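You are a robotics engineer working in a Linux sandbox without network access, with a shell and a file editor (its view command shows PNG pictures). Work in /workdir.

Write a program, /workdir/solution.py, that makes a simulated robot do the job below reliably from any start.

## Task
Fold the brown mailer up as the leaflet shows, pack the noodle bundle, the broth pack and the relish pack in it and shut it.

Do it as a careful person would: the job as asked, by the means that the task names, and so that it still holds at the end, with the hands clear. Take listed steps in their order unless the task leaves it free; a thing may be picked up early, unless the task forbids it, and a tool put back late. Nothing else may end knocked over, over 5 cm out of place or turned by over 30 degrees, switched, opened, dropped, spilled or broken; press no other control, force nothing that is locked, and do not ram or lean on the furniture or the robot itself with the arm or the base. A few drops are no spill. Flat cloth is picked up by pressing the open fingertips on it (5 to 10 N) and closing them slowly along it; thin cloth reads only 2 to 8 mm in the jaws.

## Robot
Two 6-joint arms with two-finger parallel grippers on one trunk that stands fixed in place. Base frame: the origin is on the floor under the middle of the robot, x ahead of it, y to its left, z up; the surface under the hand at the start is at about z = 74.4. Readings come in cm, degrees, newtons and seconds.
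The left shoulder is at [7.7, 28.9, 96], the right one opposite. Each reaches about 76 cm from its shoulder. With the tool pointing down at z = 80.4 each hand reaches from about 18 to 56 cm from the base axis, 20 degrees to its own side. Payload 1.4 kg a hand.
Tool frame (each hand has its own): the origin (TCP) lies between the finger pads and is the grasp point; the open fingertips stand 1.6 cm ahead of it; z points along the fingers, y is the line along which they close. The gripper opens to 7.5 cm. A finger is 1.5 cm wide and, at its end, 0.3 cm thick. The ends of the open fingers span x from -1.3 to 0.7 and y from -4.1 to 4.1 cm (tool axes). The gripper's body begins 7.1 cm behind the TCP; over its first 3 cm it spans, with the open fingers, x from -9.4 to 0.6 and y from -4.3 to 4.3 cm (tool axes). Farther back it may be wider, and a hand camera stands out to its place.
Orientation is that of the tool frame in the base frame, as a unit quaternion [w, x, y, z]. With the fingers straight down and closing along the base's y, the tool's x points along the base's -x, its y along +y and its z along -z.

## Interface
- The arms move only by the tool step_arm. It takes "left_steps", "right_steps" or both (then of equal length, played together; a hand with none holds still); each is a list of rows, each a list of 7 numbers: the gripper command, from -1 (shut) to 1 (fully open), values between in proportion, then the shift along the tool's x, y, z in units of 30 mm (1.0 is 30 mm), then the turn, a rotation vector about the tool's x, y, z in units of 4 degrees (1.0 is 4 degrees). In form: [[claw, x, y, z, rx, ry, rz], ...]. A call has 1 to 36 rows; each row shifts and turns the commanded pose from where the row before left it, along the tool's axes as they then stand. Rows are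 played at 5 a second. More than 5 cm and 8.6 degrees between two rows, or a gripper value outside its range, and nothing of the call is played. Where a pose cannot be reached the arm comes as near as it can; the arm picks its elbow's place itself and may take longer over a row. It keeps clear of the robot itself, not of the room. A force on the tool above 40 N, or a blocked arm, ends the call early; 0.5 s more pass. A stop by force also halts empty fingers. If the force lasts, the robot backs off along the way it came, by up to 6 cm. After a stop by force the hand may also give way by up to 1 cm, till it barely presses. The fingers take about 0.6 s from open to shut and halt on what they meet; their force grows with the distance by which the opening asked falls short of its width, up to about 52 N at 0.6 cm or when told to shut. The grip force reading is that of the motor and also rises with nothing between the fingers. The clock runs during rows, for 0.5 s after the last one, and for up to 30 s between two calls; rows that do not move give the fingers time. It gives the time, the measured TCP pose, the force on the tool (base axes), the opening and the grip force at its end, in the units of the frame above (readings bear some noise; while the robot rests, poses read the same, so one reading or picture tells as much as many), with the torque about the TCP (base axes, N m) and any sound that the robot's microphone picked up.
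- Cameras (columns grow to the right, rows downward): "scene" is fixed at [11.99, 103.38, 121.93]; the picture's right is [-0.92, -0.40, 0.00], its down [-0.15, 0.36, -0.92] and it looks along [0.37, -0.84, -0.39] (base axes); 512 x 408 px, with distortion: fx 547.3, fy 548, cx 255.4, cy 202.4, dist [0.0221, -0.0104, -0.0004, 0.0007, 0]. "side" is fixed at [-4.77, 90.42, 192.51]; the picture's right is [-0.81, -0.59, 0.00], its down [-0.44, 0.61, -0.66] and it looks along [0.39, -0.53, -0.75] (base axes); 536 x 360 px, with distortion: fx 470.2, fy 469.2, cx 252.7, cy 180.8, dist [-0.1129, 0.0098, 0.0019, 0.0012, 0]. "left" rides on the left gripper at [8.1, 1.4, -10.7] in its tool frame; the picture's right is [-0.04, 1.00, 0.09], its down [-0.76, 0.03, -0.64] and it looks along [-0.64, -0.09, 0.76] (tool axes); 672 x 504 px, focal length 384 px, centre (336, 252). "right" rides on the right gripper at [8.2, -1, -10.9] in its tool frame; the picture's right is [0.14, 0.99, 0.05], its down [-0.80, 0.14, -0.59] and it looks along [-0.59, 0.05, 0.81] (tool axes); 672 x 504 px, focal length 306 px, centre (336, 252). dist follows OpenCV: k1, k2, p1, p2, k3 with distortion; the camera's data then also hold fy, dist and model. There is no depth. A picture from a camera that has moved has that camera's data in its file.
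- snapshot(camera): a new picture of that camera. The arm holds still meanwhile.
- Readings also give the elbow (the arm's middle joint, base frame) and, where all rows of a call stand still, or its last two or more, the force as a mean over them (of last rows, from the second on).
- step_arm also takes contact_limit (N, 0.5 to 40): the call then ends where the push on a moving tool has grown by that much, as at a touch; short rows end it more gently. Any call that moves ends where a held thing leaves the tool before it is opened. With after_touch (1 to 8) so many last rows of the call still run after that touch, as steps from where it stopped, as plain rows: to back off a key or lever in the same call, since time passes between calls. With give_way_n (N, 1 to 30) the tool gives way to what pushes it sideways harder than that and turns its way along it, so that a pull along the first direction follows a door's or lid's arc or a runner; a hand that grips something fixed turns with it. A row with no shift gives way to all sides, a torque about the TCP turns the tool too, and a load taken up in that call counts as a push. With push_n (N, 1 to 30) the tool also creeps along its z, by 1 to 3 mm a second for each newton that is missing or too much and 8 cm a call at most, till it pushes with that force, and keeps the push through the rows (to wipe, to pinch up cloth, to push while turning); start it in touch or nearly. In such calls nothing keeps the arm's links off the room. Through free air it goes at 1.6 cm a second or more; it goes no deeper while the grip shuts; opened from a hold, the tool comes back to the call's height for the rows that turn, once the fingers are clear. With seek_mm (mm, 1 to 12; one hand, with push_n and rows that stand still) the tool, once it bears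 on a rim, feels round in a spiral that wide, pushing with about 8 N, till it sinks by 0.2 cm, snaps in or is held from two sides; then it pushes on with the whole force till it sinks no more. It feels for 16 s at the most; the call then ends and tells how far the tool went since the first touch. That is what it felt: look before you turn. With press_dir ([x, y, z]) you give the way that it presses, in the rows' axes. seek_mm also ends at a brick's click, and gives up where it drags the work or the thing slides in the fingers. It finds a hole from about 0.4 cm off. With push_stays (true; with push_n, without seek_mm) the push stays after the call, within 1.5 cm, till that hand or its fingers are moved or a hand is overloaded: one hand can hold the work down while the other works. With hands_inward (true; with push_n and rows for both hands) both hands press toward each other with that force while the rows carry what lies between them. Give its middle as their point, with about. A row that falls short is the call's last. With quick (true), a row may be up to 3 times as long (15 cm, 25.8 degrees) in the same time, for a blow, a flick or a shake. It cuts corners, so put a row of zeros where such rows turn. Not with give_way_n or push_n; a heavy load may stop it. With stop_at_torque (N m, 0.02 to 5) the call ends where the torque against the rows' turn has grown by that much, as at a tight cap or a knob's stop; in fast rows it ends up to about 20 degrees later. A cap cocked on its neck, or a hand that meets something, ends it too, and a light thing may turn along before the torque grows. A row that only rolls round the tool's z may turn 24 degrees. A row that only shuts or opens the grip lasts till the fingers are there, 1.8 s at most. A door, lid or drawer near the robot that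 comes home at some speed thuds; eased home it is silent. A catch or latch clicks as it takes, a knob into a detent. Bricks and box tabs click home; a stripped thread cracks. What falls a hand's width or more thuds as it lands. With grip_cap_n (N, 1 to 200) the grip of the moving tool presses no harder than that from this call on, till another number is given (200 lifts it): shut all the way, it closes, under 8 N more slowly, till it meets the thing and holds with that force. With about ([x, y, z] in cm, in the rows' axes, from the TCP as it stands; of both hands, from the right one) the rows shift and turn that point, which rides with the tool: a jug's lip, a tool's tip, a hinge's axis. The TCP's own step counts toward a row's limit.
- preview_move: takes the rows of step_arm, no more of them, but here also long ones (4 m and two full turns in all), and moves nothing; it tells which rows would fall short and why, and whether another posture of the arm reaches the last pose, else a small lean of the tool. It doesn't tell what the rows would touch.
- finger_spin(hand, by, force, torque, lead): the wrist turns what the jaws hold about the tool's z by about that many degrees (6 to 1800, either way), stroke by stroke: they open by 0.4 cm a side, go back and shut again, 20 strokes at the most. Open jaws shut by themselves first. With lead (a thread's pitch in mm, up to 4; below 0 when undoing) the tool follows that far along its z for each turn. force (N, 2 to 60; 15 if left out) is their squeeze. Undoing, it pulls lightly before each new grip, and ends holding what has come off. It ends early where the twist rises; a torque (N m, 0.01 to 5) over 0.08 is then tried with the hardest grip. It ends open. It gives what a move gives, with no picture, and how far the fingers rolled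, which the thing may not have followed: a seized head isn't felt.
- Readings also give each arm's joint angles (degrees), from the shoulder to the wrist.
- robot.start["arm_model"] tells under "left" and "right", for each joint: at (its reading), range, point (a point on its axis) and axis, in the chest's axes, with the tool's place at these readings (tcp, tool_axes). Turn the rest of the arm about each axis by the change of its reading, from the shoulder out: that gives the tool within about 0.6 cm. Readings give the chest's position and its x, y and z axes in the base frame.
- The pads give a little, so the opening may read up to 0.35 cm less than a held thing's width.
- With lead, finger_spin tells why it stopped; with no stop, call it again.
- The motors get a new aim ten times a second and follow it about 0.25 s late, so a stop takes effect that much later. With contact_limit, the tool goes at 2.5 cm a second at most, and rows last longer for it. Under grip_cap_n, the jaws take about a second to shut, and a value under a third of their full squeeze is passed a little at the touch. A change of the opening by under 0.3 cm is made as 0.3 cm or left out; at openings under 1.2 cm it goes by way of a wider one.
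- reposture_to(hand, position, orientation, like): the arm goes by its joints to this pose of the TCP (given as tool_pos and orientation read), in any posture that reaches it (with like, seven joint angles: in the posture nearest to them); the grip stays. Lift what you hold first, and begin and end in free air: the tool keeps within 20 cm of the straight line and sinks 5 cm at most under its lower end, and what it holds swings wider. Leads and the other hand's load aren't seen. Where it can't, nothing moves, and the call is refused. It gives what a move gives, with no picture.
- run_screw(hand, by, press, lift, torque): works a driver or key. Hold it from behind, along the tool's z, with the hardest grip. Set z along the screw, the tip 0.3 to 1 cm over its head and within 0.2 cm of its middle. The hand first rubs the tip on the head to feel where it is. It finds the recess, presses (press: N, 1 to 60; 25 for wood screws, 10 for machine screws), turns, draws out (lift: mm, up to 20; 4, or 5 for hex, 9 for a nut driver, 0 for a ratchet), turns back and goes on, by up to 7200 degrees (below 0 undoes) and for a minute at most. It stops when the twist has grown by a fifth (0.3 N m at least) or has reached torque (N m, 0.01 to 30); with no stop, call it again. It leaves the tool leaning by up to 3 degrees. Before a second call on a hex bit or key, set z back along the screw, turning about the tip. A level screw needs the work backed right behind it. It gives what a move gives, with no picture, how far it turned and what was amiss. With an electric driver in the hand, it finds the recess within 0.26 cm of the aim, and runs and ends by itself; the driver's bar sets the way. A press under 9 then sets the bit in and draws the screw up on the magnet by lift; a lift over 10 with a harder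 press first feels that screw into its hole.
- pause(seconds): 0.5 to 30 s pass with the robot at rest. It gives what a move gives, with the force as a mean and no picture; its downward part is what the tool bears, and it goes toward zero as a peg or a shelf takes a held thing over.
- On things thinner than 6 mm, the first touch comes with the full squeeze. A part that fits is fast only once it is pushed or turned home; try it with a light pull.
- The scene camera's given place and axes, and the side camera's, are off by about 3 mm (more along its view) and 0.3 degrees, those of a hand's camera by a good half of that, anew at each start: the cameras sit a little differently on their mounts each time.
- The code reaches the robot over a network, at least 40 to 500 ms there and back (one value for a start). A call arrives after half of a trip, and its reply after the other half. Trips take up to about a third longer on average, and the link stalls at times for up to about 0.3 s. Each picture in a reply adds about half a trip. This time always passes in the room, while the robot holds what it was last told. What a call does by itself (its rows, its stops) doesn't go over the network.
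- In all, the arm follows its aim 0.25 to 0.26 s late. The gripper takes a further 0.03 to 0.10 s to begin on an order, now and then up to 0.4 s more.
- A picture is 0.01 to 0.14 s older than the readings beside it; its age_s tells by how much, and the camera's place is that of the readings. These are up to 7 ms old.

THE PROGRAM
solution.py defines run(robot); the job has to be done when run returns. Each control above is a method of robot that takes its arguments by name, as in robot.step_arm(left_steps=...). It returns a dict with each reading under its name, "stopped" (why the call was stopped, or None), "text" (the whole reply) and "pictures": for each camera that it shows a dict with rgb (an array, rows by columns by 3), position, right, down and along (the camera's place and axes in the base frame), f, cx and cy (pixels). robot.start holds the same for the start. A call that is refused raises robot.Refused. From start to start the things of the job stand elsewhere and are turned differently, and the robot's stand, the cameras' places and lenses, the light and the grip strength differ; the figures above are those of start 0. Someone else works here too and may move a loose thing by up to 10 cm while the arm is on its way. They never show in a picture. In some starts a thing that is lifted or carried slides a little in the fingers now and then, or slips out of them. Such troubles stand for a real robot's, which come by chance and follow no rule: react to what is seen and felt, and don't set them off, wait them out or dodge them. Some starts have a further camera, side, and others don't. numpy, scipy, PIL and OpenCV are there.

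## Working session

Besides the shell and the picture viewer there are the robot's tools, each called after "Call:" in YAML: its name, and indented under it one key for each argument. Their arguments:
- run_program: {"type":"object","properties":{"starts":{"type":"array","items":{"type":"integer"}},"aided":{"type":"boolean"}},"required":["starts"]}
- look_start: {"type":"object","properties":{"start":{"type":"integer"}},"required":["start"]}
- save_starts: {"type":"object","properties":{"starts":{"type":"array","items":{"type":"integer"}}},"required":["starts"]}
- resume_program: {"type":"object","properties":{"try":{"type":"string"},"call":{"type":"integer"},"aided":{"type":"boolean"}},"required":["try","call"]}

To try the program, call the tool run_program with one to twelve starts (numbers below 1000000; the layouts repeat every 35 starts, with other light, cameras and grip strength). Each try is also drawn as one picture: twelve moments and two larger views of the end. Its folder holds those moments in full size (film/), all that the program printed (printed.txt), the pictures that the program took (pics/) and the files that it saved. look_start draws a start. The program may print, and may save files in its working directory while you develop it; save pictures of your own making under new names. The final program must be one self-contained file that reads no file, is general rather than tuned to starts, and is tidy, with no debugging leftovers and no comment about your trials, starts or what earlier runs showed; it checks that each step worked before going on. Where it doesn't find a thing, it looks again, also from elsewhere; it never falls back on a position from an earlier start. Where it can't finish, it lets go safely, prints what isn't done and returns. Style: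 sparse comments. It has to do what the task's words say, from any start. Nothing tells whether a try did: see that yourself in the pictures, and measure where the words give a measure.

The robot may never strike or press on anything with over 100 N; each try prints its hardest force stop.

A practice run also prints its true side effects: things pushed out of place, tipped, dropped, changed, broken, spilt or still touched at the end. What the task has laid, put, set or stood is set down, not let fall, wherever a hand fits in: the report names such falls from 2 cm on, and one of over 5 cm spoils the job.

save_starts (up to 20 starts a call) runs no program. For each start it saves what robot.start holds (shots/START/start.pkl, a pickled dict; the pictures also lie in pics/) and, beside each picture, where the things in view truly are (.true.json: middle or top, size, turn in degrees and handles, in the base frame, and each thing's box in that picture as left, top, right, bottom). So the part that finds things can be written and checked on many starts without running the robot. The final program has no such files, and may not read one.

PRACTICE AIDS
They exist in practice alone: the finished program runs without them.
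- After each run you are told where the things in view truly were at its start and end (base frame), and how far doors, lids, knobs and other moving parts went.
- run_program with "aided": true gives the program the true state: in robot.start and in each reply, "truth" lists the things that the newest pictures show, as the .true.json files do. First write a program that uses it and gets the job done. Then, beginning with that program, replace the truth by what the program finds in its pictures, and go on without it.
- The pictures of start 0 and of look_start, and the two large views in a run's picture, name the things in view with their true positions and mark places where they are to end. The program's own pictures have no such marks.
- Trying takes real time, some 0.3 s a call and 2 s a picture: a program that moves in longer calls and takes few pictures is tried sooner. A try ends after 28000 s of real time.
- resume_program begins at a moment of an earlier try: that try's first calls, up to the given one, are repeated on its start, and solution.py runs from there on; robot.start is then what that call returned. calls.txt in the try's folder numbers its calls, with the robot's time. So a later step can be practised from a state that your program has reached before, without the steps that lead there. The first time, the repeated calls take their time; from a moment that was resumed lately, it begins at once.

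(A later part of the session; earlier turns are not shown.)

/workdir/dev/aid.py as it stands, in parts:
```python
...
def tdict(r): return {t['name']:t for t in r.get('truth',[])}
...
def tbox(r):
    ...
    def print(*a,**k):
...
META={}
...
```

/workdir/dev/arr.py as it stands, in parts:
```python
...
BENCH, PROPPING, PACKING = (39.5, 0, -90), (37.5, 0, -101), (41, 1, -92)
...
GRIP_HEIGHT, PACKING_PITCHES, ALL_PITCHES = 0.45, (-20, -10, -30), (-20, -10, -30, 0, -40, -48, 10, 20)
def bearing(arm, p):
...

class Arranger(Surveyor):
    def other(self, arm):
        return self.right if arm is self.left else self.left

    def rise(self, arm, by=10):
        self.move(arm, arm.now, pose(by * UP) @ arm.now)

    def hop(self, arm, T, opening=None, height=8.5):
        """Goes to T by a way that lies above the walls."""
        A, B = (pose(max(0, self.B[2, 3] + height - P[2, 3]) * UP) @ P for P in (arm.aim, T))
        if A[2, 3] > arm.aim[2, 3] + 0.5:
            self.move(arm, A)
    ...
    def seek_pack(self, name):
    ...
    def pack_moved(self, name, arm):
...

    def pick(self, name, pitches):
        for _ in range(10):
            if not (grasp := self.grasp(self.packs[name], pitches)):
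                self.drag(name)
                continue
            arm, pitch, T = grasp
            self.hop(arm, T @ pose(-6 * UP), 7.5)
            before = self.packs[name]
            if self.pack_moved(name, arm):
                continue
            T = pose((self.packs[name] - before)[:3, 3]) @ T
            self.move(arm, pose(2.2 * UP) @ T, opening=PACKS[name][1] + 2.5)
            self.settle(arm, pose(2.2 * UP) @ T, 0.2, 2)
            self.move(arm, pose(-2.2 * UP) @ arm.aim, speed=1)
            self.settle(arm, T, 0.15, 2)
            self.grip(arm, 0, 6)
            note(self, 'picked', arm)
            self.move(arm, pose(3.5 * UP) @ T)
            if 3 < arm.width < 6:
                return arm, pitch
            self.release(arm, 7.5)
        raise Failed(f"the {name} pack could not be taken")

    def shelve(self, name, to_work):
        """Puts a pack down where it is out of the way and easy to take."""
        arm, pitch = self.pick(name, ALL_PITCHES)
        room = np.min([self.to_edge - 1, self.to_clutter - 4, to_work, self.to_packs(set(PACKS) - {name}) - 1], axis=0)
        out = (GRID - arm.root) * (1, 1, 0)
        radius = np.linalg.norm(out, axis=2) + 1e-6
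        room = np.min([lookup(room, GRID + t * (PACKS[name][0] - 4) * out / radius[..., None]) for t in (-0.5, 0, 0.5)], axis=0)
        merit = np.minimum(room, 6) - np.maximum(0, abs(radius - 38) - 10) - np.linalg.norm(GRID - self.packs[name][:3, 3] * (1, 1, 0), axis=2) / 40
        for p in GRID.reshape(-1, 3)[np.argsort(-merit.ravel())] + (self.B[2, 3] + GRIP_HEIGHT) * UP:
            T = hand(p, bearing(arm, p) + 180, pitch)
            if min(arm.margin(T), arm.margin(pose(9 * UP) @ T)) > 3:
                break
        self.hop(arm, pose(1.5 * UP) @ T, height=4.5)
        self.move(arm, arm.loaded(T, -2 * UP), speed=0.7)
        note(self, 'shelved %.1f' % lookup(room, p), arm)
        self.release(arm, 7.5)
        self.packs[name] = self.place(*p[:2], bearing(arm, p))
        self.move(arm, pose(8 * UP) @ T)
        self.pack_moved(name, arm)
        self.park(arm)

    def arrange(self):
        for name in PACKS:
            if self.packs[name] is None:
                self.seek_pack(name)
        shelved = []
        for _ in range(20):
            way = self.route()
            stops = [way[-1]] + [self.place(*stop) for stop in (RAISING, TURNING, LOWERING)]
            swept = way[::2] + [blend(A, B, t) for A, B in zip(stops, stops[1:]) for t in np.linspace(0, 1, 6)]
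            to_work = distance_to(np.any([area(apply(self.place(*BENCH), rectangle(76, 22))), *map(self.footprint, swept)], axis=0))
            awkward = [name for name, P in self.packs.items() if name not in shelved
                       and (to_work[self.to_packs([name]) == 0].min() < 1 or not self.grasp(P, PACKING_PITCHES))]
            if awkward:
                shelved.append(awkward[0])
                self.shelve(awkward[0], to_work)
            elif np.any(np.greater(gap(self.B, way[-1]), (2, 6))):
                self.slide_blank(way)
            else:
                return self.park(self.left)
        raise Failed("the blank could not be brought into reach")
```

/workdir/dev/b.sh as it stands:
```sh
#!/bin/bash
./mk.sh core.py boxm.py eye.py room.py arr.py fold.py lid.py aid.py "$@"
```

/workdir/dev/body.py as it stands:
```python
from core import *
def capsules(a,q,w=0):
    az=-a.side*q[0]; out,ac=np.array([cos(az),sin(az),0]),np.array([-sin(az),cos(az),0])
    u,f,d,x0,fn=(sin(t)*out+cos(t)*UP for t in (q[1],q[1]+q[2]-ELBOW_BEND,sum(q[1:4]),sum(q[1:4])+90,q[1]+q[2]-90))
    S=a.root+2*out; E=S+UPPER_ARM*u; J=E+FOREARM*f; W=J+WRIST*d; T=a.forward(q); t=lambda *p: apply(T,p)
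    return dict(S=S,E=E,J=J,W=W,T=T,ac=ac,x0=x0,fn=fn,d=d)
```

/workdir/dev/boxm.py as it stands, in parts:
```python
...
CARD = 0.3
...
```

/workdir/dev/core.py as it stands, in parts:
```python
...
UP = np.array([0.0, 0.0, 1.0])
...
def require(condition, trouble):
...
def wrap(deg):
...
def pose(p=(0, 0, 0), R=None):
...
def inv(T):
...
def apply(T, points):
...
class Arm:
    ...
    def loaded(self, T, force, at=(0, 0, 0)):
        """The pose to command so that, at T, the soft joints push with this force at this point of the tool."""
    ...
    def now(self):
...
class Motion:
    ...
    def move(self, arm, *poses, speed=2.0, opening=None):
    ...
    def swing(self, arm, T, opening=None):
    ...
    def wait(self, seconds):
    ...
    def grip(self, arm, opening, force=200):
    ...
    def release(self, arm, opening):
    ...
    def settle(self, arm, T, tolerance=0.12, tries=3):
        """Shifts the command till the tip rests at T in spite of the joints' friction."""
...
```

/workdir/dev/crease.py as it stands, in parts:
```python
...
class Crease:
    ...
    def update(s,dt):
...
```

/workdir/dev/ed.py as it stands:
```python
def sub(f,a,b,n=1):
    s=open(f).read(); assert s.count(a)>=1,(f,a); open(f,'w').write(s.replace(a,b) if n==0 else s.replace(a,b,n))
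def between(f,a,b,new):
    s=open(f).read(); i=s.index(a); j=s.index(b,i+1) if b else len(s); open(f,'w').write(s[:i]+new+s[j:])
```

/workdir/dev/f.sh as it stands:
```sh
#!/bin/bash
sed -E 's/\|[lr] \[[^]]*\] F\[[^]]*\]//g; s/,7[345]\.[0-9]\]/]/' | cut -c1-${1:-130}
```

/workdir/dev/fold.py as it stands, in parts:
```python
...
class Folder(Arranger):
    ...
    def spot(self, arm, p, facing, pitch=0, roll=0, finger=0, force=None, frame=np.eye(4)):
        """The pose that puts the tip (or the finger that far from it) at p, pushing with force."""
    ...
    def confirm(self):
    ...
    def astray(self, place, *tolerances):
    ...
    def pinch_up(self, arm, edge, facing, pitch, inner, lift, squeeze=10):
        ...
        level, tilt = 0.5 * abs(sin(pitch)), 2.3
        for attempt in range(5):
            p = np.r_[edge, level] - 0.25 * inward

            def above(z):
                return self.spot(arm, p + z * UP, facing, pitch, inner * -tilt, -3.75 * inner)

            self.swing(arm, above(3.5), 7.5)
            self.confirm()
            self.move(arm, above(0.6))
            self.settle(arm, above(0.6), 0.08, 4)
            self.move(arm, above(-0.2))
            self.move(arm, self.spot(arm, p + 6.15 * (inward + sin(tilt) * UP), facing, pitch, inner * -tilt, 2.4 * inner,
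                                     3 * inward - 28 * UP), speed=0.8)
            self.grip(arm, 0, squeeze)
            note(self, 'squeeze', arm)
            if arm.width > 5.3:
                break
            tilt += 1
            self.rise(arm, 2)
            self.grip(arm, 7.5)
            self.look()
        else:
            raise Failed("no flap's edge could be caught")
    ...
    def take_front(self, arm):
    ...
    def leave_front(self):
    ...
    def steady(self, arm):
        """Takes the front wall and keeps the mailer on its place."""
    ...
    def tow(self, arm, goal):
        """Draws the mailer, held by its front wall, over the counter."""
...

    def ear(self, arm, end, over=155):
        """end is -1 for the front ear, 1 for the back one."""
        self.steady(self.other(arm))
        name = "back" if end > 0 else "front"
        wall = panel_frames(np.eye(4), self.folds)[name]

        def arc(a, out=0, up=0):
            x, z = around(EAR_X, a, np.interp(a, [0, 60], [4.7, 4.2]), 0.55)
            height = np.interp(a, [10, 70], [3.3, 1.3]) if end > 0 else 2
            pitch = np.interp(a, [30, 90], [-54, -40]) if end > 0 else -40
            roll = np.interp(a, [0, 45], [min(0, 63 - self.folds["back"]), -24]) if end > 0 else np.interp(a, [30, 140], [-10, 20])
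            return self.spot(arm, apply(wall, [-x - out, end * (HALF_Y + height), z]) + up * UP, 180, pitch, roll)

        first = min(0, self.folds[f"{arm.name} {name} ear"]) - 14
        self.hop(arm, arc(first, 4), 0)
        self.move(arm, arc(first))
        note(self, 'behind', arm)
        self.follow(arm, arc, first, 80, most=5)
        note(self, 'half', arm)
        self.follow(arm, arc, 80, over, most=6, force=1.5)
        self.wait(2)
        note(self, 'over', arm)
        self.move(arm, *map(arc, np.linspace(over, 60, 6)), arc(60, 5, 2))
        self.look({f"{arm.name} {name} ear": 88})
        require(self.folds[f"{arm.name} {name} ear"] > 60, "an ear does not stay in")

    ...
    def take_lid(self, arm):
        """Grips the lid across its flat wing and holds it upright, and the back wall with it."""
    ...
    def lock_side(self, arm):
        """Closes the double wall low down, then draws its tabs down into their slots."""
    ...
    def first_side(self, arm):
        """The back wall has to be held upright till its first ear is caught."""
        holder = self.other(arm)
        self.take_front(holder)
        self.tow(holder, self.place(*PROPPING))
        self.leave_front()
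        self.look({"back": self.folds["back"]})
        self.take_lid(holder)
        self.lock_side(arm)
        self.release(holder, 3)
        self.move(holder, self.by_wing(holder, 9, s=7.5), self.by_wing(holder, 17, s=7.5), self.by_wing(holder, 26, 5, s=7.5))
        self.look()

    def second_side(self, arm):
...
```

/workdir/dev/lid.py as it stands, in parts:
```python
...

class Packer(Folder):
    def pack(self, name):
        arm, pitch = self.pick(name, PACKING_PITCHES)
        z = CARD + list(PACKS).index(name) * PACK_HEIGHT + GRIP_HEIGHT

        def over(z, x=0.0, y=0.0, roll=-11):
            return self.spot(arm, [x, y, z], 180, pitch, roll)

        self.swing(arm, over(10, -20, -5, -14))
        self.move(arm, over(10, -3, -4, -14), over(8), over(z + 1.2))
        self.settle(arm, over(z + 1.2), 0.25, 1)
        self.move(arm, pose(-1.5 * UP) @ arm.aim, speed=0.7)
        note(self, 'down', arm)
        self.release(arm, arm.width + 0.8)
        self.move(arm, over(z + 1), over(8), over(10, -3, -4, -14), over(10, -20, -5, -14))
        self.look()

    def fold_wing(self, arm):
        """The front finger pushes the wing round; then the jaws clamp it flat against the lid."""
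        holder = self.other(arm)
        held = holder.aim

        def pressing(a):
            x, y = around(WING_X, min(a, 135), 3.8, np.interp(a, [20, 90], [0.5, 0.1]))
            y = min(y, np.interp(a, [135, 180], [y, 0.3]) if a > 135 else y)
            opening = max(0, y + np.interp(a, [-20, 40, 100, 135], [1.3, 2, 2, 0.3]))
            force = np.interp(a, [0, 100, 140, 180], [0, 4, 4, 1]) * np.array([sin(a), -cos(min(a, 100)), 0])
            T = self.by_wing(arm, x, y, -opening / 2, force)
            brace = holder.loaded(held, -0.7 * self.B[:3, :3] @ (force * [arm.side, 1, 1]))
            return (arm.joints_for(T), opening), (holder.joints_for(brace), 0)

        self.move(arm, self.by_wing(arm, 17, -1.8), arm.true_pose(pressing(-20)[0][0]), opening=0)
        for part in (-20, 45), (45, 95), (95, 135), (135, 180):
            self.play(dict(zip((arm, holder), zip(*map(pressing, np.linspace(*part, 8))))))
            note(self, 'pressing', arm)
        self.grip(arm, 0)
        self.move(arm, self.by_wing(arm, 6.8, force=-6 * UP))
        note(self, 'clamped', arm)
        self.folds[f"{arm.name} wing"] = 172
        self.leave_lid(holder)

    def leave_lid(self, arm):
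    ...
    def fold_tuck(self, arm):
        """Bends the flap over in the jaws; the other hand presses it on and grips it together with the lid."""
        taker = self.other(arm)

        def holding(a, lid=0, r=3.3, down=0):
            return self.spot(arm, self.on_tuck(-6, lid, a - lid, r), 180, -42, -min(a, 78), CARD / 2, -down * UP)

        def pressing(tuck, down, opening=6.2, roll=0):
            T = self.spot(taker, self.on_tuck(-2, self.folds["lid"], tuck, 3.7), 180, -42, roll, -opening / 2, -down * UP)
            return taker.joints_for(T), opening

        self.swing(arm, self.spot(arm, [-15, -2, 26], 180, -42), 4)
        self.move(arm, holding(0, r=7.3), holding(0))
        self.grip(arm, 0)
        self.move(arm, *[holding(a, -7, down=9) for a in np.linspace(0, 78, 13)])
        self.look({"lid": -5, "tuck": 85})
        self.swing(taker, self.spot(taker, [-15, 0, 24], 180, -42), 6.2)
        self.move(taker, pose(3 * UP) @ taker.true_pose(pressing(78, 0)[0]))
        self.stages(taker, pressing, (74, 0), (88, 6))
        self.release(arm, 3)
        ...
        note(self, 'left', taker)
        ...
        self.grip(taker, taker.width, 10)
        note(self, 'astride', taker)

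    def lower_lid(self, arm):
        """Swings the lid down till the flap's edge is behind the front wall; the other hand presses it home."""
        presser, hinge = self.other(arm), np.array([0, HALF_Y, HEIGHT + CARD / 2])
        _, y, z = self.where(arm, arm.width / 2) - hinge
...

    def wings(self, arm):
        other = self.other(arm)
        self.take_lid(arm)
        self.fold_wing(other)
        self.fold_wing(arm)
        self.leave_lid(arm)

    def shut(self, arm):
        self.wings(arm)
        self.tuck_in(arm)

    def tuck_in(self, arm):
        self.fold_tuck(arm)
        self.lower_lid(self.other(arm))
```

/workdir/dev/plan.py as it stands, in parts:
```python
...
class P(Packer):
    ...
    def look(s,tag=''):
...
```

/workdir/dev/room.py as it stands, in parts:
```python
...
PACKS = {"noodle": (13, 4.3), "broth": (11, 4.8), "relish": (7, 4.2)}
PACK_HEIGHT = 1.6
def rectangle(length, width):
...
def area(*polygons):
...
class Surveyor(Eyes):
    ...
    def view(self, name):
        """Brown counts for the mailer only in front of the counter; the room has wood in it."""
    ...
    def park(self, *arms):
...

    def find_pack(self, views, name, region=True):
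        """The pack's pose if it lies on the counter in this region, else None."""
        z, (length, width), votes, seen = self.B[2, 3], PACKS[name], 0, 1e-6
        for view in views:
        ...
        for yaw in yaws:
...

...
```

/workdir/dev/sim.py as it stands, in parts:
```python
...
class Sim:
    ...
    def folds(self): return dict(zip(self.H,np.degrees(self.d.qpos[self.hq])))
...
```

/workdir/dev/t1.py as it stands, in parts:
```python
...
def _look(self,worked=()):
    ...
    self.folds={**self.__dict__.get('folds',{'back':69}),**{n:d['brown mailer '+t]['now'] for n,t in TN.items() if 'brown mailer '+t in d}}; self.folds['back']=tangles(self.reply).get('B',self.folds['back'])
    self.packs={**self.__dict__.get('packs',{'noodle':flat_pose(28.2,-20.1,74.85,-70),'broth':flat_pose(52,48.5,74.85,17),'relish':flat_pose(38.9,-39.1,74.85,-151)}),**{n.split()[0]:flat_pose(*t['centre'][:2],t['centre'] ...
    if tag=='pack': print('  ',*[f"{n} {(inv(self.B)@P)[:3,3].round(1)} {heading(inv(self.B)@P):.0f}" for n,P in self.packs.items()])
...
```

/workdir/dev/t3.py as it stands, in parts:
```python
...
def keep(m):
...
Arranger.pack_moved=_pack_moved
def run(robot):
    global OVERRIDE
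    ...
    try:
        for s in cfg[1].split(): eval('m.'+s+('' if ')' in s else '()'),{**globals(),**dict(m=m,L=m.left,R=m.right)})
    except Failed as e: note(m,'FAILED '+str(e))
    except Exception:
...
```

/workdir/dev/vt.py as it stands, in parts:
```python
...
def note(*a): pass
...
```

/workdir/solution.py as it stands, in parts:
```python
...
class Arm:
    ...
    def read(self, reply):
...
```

```bash
cd /workdir/dev && python3 - <<'EOF'
from ed import *
sub('room.py','''    def find_pack(self, views, name, region=True):
        """The pack's pose if it lies on the counter in this region, else None."""
        z, (length, width), votes, seen = self.B[2, 3], PACKS[name], 0, 1e-6''','''    def find_pack(self, views, name, region=True, level=0):
        """The pack's pose if it lies in this region and this high above the counter, else None."""
        z, (length, width), votes, seen = self.B[2, 3] + level, PACKS[name], 0, 1e-6''')
sub('arr.py','''class Arranger(Surveyor):
''','''class Arranger(Surveyor):
    load = None  # the arm that carries a pack, and the pose in which it took it

''')
sub('arr.py','''    def pick(self, name, pitches):
        for _ in range(10):
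''','''    def pick(self, name, pitches):
        if self.packs[name] is None:
            self.seek_pack(name)
        for _ in range(10):
''')
sub('arr.py','''            if 3 < arm.width < 6:
                return arm, pitch
''','''            if 3 < arm.width < 6:
                self.packs[name], self.load = None, (arm, T)
                return arm, pitch
''')
sub('arr.py','''GRID - self.packs[name][:3, 3] * (1, 1, 0)''','''GRID - arm.now[:3, 3] * (1, 1, 0)''')
between('arr.py','''        self.hop(arm, pose(1.5 * UP) @ T, height=4.5)''','''    def arrange(self''','''        self.set_down(arm, T)
        self.packs[name] = self.place(*p[:2], bearing(arm, p))
        self.pack_moved(name, arm)
        self.park(arm)

    def set_down(self, arm, T):
        self.hop(arm, pose(1.5 * UP) @ T, height=4.5)
        self.load = None
        require(arm.width > 3, "a pack slipped out")
        self.move(arm, arm.loaded(T, -2 * UP), speed=0.7)
        note(self, 'set down', arm)
        self.release(arm, 7.5)
        self.move(arm, pose(8 * UP) @ T)

''')
between('lid.py','    def pack(self','    def fold_wing','''    def station(self):
        self.look()
        if self.astray(PACKING, 1.5, 4):
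            self.park(self.left)
            self.take_front(self.right)
            self.tow(self.right, self.place(*PACKING))
            self.leave_front()
            self.look()

    def over(self, arm, z, x=0.0, y=0.0, pitch=-20):
        """The hand leans away from the open lid."""
        return self.spot(arm, [x, y, z], 180, pitch, -11 + 0.7 * min(y, 0))

    def find_inside(self, name, arm, level):
        self.move(arm, self.over(arm, 11, 2, -3))
        self.grip(arm, 7.5)
        P = self.find_pack([self.view(arm.name)], name, area(apply(self.B, rectangle(16, 9))), level)
        return P if P is None else (inv(self.B) @ P)[:2, 3] * (arm.side, 1)

    def lay(self, arm, z, pitch):
        self.move(arm, self.over(arm, z + 1.2, pitch=pitch))
        self.settle(arm, self.over(arm, z + 1.2, pitch=pitch), 0.25, 1)
        self.move(arm, pose(-1.5 * UP) @ arm.aim, speed=0.7)
        note(self, 'down', arm)
        self.load = None
        self.release(arm, arm.width + 0.8)
        self.move(arm, self.over(arm, z + 1, pitch=pitch), self.over(arm, 8))

    def pack(self, name):
        self.station()
        arm, pitch = self.pick(name, PACKING_PITCHES)
        level = CARD + list(PACKS).index(name) * PACK_HEIGHT
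        z = level + GRIP_HEIGHT
        self.swing(arm, self.over(arm, 5, -24, -3, pitch))
        self.confirm()
        self.move(arm, self.over(arm, 9.5, -20, -3, pitch))
        require(arm.width > 3, f"the {name} pack slipped out")
        self.move(arm, self.over(arm, 9.5, -3, -3, pitch), self.over(arm, 8, pitch=pitch))
        self.lay(arm, z, pitch)
        for _ in range(3):
            place = self.find_inside(name, arm, level)
            note(self, 'inside %s %.2f' % (place, self.last[0]))
            require(place is not None, f"the {name} pack is not in the mailer")
            if abs(place[0]) + PACKS[name][0] / 2 < FREE_X:
                break
            x, y = place.clip((-3, -0.7), (3, 0.7))
            self.move(arm, self.over(arm, 8, x, y), self.over(arm, z, x, y), opening=PACKS[name][1] + 1.5)
            self.settle(arm, self.over(arm, z, x, y), 0.15, 2)
            self.grip(arm, 0, 6)
            self.move(arm, self.over(arm, z + 1.2, x, y))
            self.lay(arm, z, -20)
        self.move(arm, self.over(arm, 11, -3, -4), self.over(arm, 11, -20, -5))

''')
sub('lid.py','''class Packer(Folder):''','''FREE_X = 7.3  # how far from the middle a pack may reach without being in the wings' way


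class Packer(Folder):''')
sub('lid.py','''        note(self, 'clamped', arm)
''','''        note(self, 'clamped', arm)
        require(0.42 < arm.width < 1.3, "a wing did not fold")
''')
sub('lid.py','self.folds["lid"], tuck, 3.7)','self.folds["lid"], tuck, 3.5)')
sub('lid.py','''        self.move(arm, holding(0, r=7.3), holding(0))
        self.grip(arm, 0)
        self.move(arm, *[holding(a, -7, down=9) for a in np.linspace(0, 78, 13)])
''','''        self.confirm()
        lid = self.folds["lid"]
        first = lid + self.folds["tuck"]
        self.move(arm, holding(first, lid, 7.3), holding(first, lid))
        self.grip(arm, 0)
        note(self, 'tuck held', arm)
        self.move(arm, *[holding(a, -7, down=9) for a in np.linspace(first, 78, 13)])
''')
sub('lid.py','''        note(self, 'astride', taker)
''','''        note(self, 'astride', taker)
        self.look({"tuck": 110})
        caught, self.folds["tuck"] = self.folds["tuck"] > 90, 55
        require(caught, "the tuck flap sprang back")
''')
between('lid.py','    def wings(self',None,'''    def wings(self, arm):
        self.station()
        self.take_lid(arm)
        self.fold_wing(self.other(arm))
        self.fold_wing(arm)
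        self.leave_lid(arm)

    def shut(self, arm):
        self.station()
        self.fold_tuck(arm)
        self.lower_lid(self.other(arm))
        self.park(*self.arms)
        self.wait(3)
        self.look({"lid": 90, "tuck": 90})
        require(self.folds["lid"] > 84 and self.folds["tuck"] > 75, "the lid does not stay shut")

    def let_go(self):
        load, self.load, self.front_hand = self.load, None, None
        if load:
            with suppress(Failed, self.robot.Refused):
                self.rise(load[0], 5)
                self.set_down(*load)
        for arm in self.arms:
            with suppress(Failed, self.robot.Refused):
                self.release(arm, min(7.5, arm.width + 2.5))
                self.move(arm, arm.now @ pose(-8 * UP))
        for arm in self.arms:
            with suppress(Failed, self.robot.Refused):
                self.rise(arm, max(1, self.B[2, 3] + 14 - arm.now[2, 3]))
            with suppress(Failed, self.robot.Refused):
                self.park(arm)
        self.look()

    def attempt(self, step, *arguments):
        for _ in range(4):
            try:
                step(*arguments)
                return True
            except (Failed, self.robot.Refused) as trouble:
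                print("Trouble:", trouble)
                self.let_go()
        return False

    def steps(self):
        left, right = self.arms
        return [("finding the things", self.survey),
                ("raising the front wall", self.front_wall, right),
                ("raising the back wall", self.back_wall, right),
                ("setting the front wall upright", self.crease_front, right),
                *[(f"the {arm.name} {end} ear", self.ear, arm, end) for arm in (right, left) for end in ("front", "back")],
                ("raising the left wall", self.raise_side, left),
                ("locking the left wall", self.first_side, left),
                ("raising the right wall", self.raise_side, right),
                ("locking the right wall", self.second_side, right),
                *[(f"packing the {name}", self.pack, name) for name in PACKS],
                ("folding the lid's wings", self.wings, right),
                ("shutting the lid", self.shut, right)]


def run(robot):
    packer = Packer(robot)
    steps = packer.steps()
    while steps and packer.attempt(*steps[0][1:]):
        steps.pop(0)
    print("Not done: " + ", ".join(step[0] for step in steps) if steps else "The mailer is folded, packed and shut.")
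''')
sub('fold.py','''    def ear(self, arm, end, over=155):
        """end is -1 for the front ear, 1 for the back one."""
        self.steady(self.other(arm))
        name = "back" if end > 0 else "front"
''','''    def ear(self, arm, name, over=155):
        self.steady(self.other(arm))
        end = 1 if name == "back" else -1
''')
sub('fold.py','''        self.lock_side(arm)
        self.park(arm)
''','''        self.lock_side(arm)
        self.park(arm)
        self.tow(self.other(arm), self.place(*PACKING))
        self.leave_front()
''')
# harness
between('t3.py','''    try:
        for s in cfg[1]''',None,'''    def do(a,b=None):
        for s in m.steps()[a:b]:
            print('--',s[0])
            if not m.attempt(*s[1:]): return print('GAVE UP',s[0])
        print('DONE')
    m.do=do
    try:
        for s in cfg[1].split(): eval('m.'+s+('' if ')' in s else '()'),{**globals(),**dict(m=m,L=m.left,R=m.right)})
    except Failed as e: note(m,'FAILED '+str(e))
    except Exception:
        import traceback; print(traceback.format_exc()[-900:])
''')
sub('t3.py','''def run(robot):''','''_fi=Packer.find_inside
def _find_inside(self,name,arm,level):
    META.update(tag='inside',n=META.get('n',0)+1,pack=name,T=None,B=self.B,level=level)
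    out=_fi(self,name,arm,level); d=tdict(self.reply); keep(self)
    if 'brown mailer' in d: print('*in',*[f"{n[0]}{apply(inv(tbox(self.reply)),t['centre']).round(1)}{wrap(2*(t['yaw']-d['brown mailer']['yaw']))/2:.0f}/{t['tilt']}" for n,t in d.items() if n.split()[0] in list(PACKS)[:list(PACKS).index(name)+1]])
    return out
Packer.find_inside=_find_inside
def run(robot):''')
EOF
WD=250 ./d.sh "pack('noodle') pack('broth') pack('relish') wings(R) shut(R)" "box=(41,1,74.4,-92),lock=1,items=IT,folds=K" 2>&1 | ./f.sh | tail -n 60
```

```text
run t1 box[41.0,1.0]-92/0 F89 B89 LFe90 RFe90 LBe90 RBe90 Lo90 Lt81 Li98 Ro90 Rt81 Ri98
station t1 box[41.0,1.0]-92/0
picked t10 box[40.9,1.0]-92/0  w4.50/0 R:noodle
moved t12 box[40.9,1.0]-92/0 R:noodle
down t19 box[40.9,1.0]-92/0  w4.49/0 R:noodle
  File "/workdir/solution.py", line 530, in view
    return View(self.cameras[name], self.robot.snapshot(camera=name)["pictures"][name], self.arms)
  File "/workdir/solution.py", line 1738, in _vinit
    _init(self,camera,picture,arms)
    ~~~~~^^^^^^^^^^^^^^^^^^^^^^^^^^
  File "/workdir/solution.py", line 435, in __init__
    self.camera, self.f = camera, picture["f"]
                                  ~~~~~~~^^^^^
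TypeError: 'NoneType' object is not subscriptable
```

```bash
cd /workdir/dev && python3 - <<'EOF'
from ed import *
sub('t1.py','def run(robot):','''def _fi(self,name,arm,level):
    self.move(arm, self.over(arm, 11, 2, -3)); self.grip(arm, 7.5); self.last=[0]
    t=[t for n,t in tdict(self.reply).items() if n.startswith(name)][0]
    return apply(inv(self.B),t['centre'])[:2]*(arm.side,1)
Packer.find_inside=_fi
def run(robot):''')
sub('t1.py',"*t['centre'][:2],t['centre'][2]-t['size'][2]/2,t['yaw']) for","*t['centre'][:2],t['centre'][2]-t['size'][2]/2,t['yaw'])@pose([1.5,0,0]) for")
EOF
WD=250 ./d.sh "pack('noodle') pack('broth') pack('relish') wings(R) shut(R)" "box=(41,1,74.4,-92),lock=1,items=IT,folds=K" 2>&1 | ./f.sh | tail -n +5
```

```text
down t21 box[40.9,1.0]-92/0  w4.49/0 R:noodle
inside [-1.1 0.04] 0.00 t27 box[40.9,1.0]-92/0 R:noodle
down t35 box[40.8,1.0]-92/0  w4.68/0 R:base R:noodle
inside [-0.5 0.02] 0.00 t41 box[40.8,1.0]-92/0 R:noodle
station t44 box[40.8,1.0]-92/0
picked t52 box[40.8,1.0]-92/0  w4.80/0 L:broth
moved t56 box[40.8,1.0]-92/0 L:broth
down t63 box[40.8,1.0]-92/0  w4.79/0 L:broth
inside [-1.41 0.25] 0.00 t69 box[40.8,1.0]-92/0 L:broth
station t72 box[40.8,1.0]-92/0
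picked t81 box[40.8,1.0]-92/0  w4.20/0 R:relish
moved t85 box[40.9,1.0]-92/0 R:relish
down t91 box[40.9,1.0]-92/0  w4.19/0 R:relish
inside [1.61 0.14] 0.00 t97 box[40.9,1.0]-92/0 R:relish
station t100 box[40.9,1.0]-92/0
moved t104 box[40.9,1.0]-92/0
lid held t107 box[41.2,1.0]-92/0  w0.28/0 R:lid R:right wing
take_lid t109 box[41.2,1.0]-92/0 R:lid R:right wing
pressing t114 box[41.0,0.9]-91/0 lid1 Lw28 Rw1  L:left wing R:lid R:right wing
pressing t117 box[41.0,1.0]-91/0 Lw94  L:left wing R:lid R:right wing
pressing t120 box[41.2,1.0]-93/0 Lw134 Rw-0  L:left wing R:lid R:right wing
pressing t122 box[41.2,1.0]-92/0 Lw170  w0.72/0 L:left wing L:lid R:lid R:right wing
clamped t125 box[41.1,0.9]-92/0 Lw180  w0.28/0 L:left wing L:lid R:lid R:right wing
FAILED a wing did not fold
```

```bash
cd /workdir/dev && grep -h -o "^clamped.*" ../runs/*/log.txt | grep -o "w[0-9.]*/[0-9]*" | sort | uniq -c | tr '\n' ' '; echo; grep -h -o "^closed.*" ../runs/05*/log.txt | grep -o "w[0-9.]*/[0-9]*" | tr '\n' ' '; sed -i 's/require(0.42 < arm.width/require(0.2 < arm.width/' lid.py; WD=250 ./d.sh "wings(R) shut(R) let_go" "box=(41,1,74.4,-92),lock=1,items=IT,folds=K" 2>&1 | ./f.sh | tail -n 26;  sed -i 's/require(0.2 < arm.width/require(0.42 < arm.width/' lid.py; ./b.sh t3.py; printf -- "-\ndo(1)\n" > cfg.txt; stat -c '%y %n' ../runs/056_start3/* | head -4; stat -c %y ../runs/056_start23/log.txt;  stat -c %y ../runs/055_start7/log.txt
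```

```text
      1 w0.50/55       1 w0.63/23       1 w0.65/17       1 w0.65/18 
w0.22/51 w0.25/24 w0.20/58 run t1 box[41.0,1.0]-92/0 F89 B89 LFe90 RFe90 LBe90 RBe90 Lo90 Lt81 Li98 Ro90 Rt81 Ri98
station t1 box[41.0,1.0]-92/0
moved t6 box[41.0,1.0]-92/0
lid held t9 box[41.4,1.0]-92/0  w0.28/0 R:lid R:right wing
take_lid t11 box[41.4,1.0]-92/0 lid1 R:lid R:right wing
pressing t18 box[41.1,0.9]-91/0 Lw27 Rw1  L:left wing R:lid R:right wing
pressing t21 box[41.2,0.9]-92/0 Lw92 Rw0  L:left wing R:lid R:right wing
pressing t24 box[41.4,1.0]-93/0 Lw132  L:left wing R:lid R:right wing
pressing t26 box[41.4,0.9]-93/0 Lw169  w0.73/0 L:left wing L:lid R:lid R:right wing
clamped t29 box[41.3,0.9]-92/0 Lw179  w0.28/0 L:left wing L:lid R:lid R:right wing
leave_lid t33 box[41.4,0.8]-92/0 L:left wing L:lid R:lid R:right wing
pressing t37 box[41.3,0.9]-92/0 Rw29  L:left wing L:lid R:right wing
pressing t40 box[41.3,0.8]-92/0 Rw94  L:left wing L:lid L:tuck R:right wing
pressing t43 box[41.4,0.8]-92/0 Rw133  L:left wing L:lid R:right wing
pressing t46 box[41.4,0.9]-92/0 Rw170  w0.73/0 L:left wing L:lid R:lid R:right wing
clamped t48 box[41.4,0.9]-92/0 Rw179  w0.28/0 L:left wing L:lid R:lid R:right wing
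leave_lid t52 box[41.4,0.9]-92/0 Lw108 L:left wing L:lid R:lid R:right wing
leave_lid t56 box[42.4,2.3]-91/0 Lw107 Rw107 R:lid R:right wing
station t56 box[42.4,2.3]-91/0
moved t63 box[42.4,2.6]-91/0 R:right wing
take_front t67 box[42.8,2.7]-91/0 R:front
front taken t67 box[42.8,2.7]-91/0  w0.27/0
tow t69 box[31.9,-4.1]-3/0 Rw105 R:front
FAILED the right hand cannot reach [37.  -8.7 80.3] [  30.   38.   91.   65.   70. -121.]
1970-01-01 00:00:00.000000000 +0000 ../runs/056_start3/calls.txt
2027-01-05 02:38:26.719110663 +0000 ../runs/056_start3/film
1970-01-01 00:00:00.000000000 +0000 ../runs/056_start3/film.png
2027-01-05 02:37:05.231114323 +0000 ../runs/056_start3/kept.pkl
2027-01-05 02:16:15.943170427 +0000stat: cannot statx '../runs/055_start7/log.txt': No such file or directory
```

```bash
cd /workdir/dev && WD=250 SL=-10,None ./d.sh "station" "box=(42.5,2.6,74.4,-91),lock=1,items=IT,folds={**K,'left wing':104,'right wing':104}" 2>&1 | cut -c1-200; grep -n "lock" sim.py | cut -c1-260
```

```text
run t1 box[42.5,2.6]-91/0 F89 B89 LFe90 RFe90 LBe90 RBe90 Lo90 Lt81 Li98 Ro90 Rt81 Ri98 Lw104 Rw104
station t1 box[42.5,2.6]-91/0
moved t6 box[42.5,2.6]-91/0
take_front t10 box[42.9,2.7]-91/0 R:front
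front taken t10 box[42.9,2.7]-91/0 |r [ 6.7 -6.3 0.4] F[ 0 -1 9] w0.27/0
tow t12 box[179.1,-167.3,94.7]74/126 Lw103 R:front
FAILED the right hand cannot reach [ 55.1 -26.3  78.7] [   1.   74.   26.   90.   69. -110.]
99:        r={'stopped':stopped,'clock':self.d.time,'text':'\n'.join(['clock',*extra,*['sound: '+s for s in self.sounds]]),'pictures':{},'touch':sorted(self.touch)}
```

```bash
cd /workdir/dev && ./b.sh t3.py && python3 -c "
import ast;ast.parse(open('/workdir/solution.py').read())"; cat cfg.txt
```

```text
-
do(1)
```

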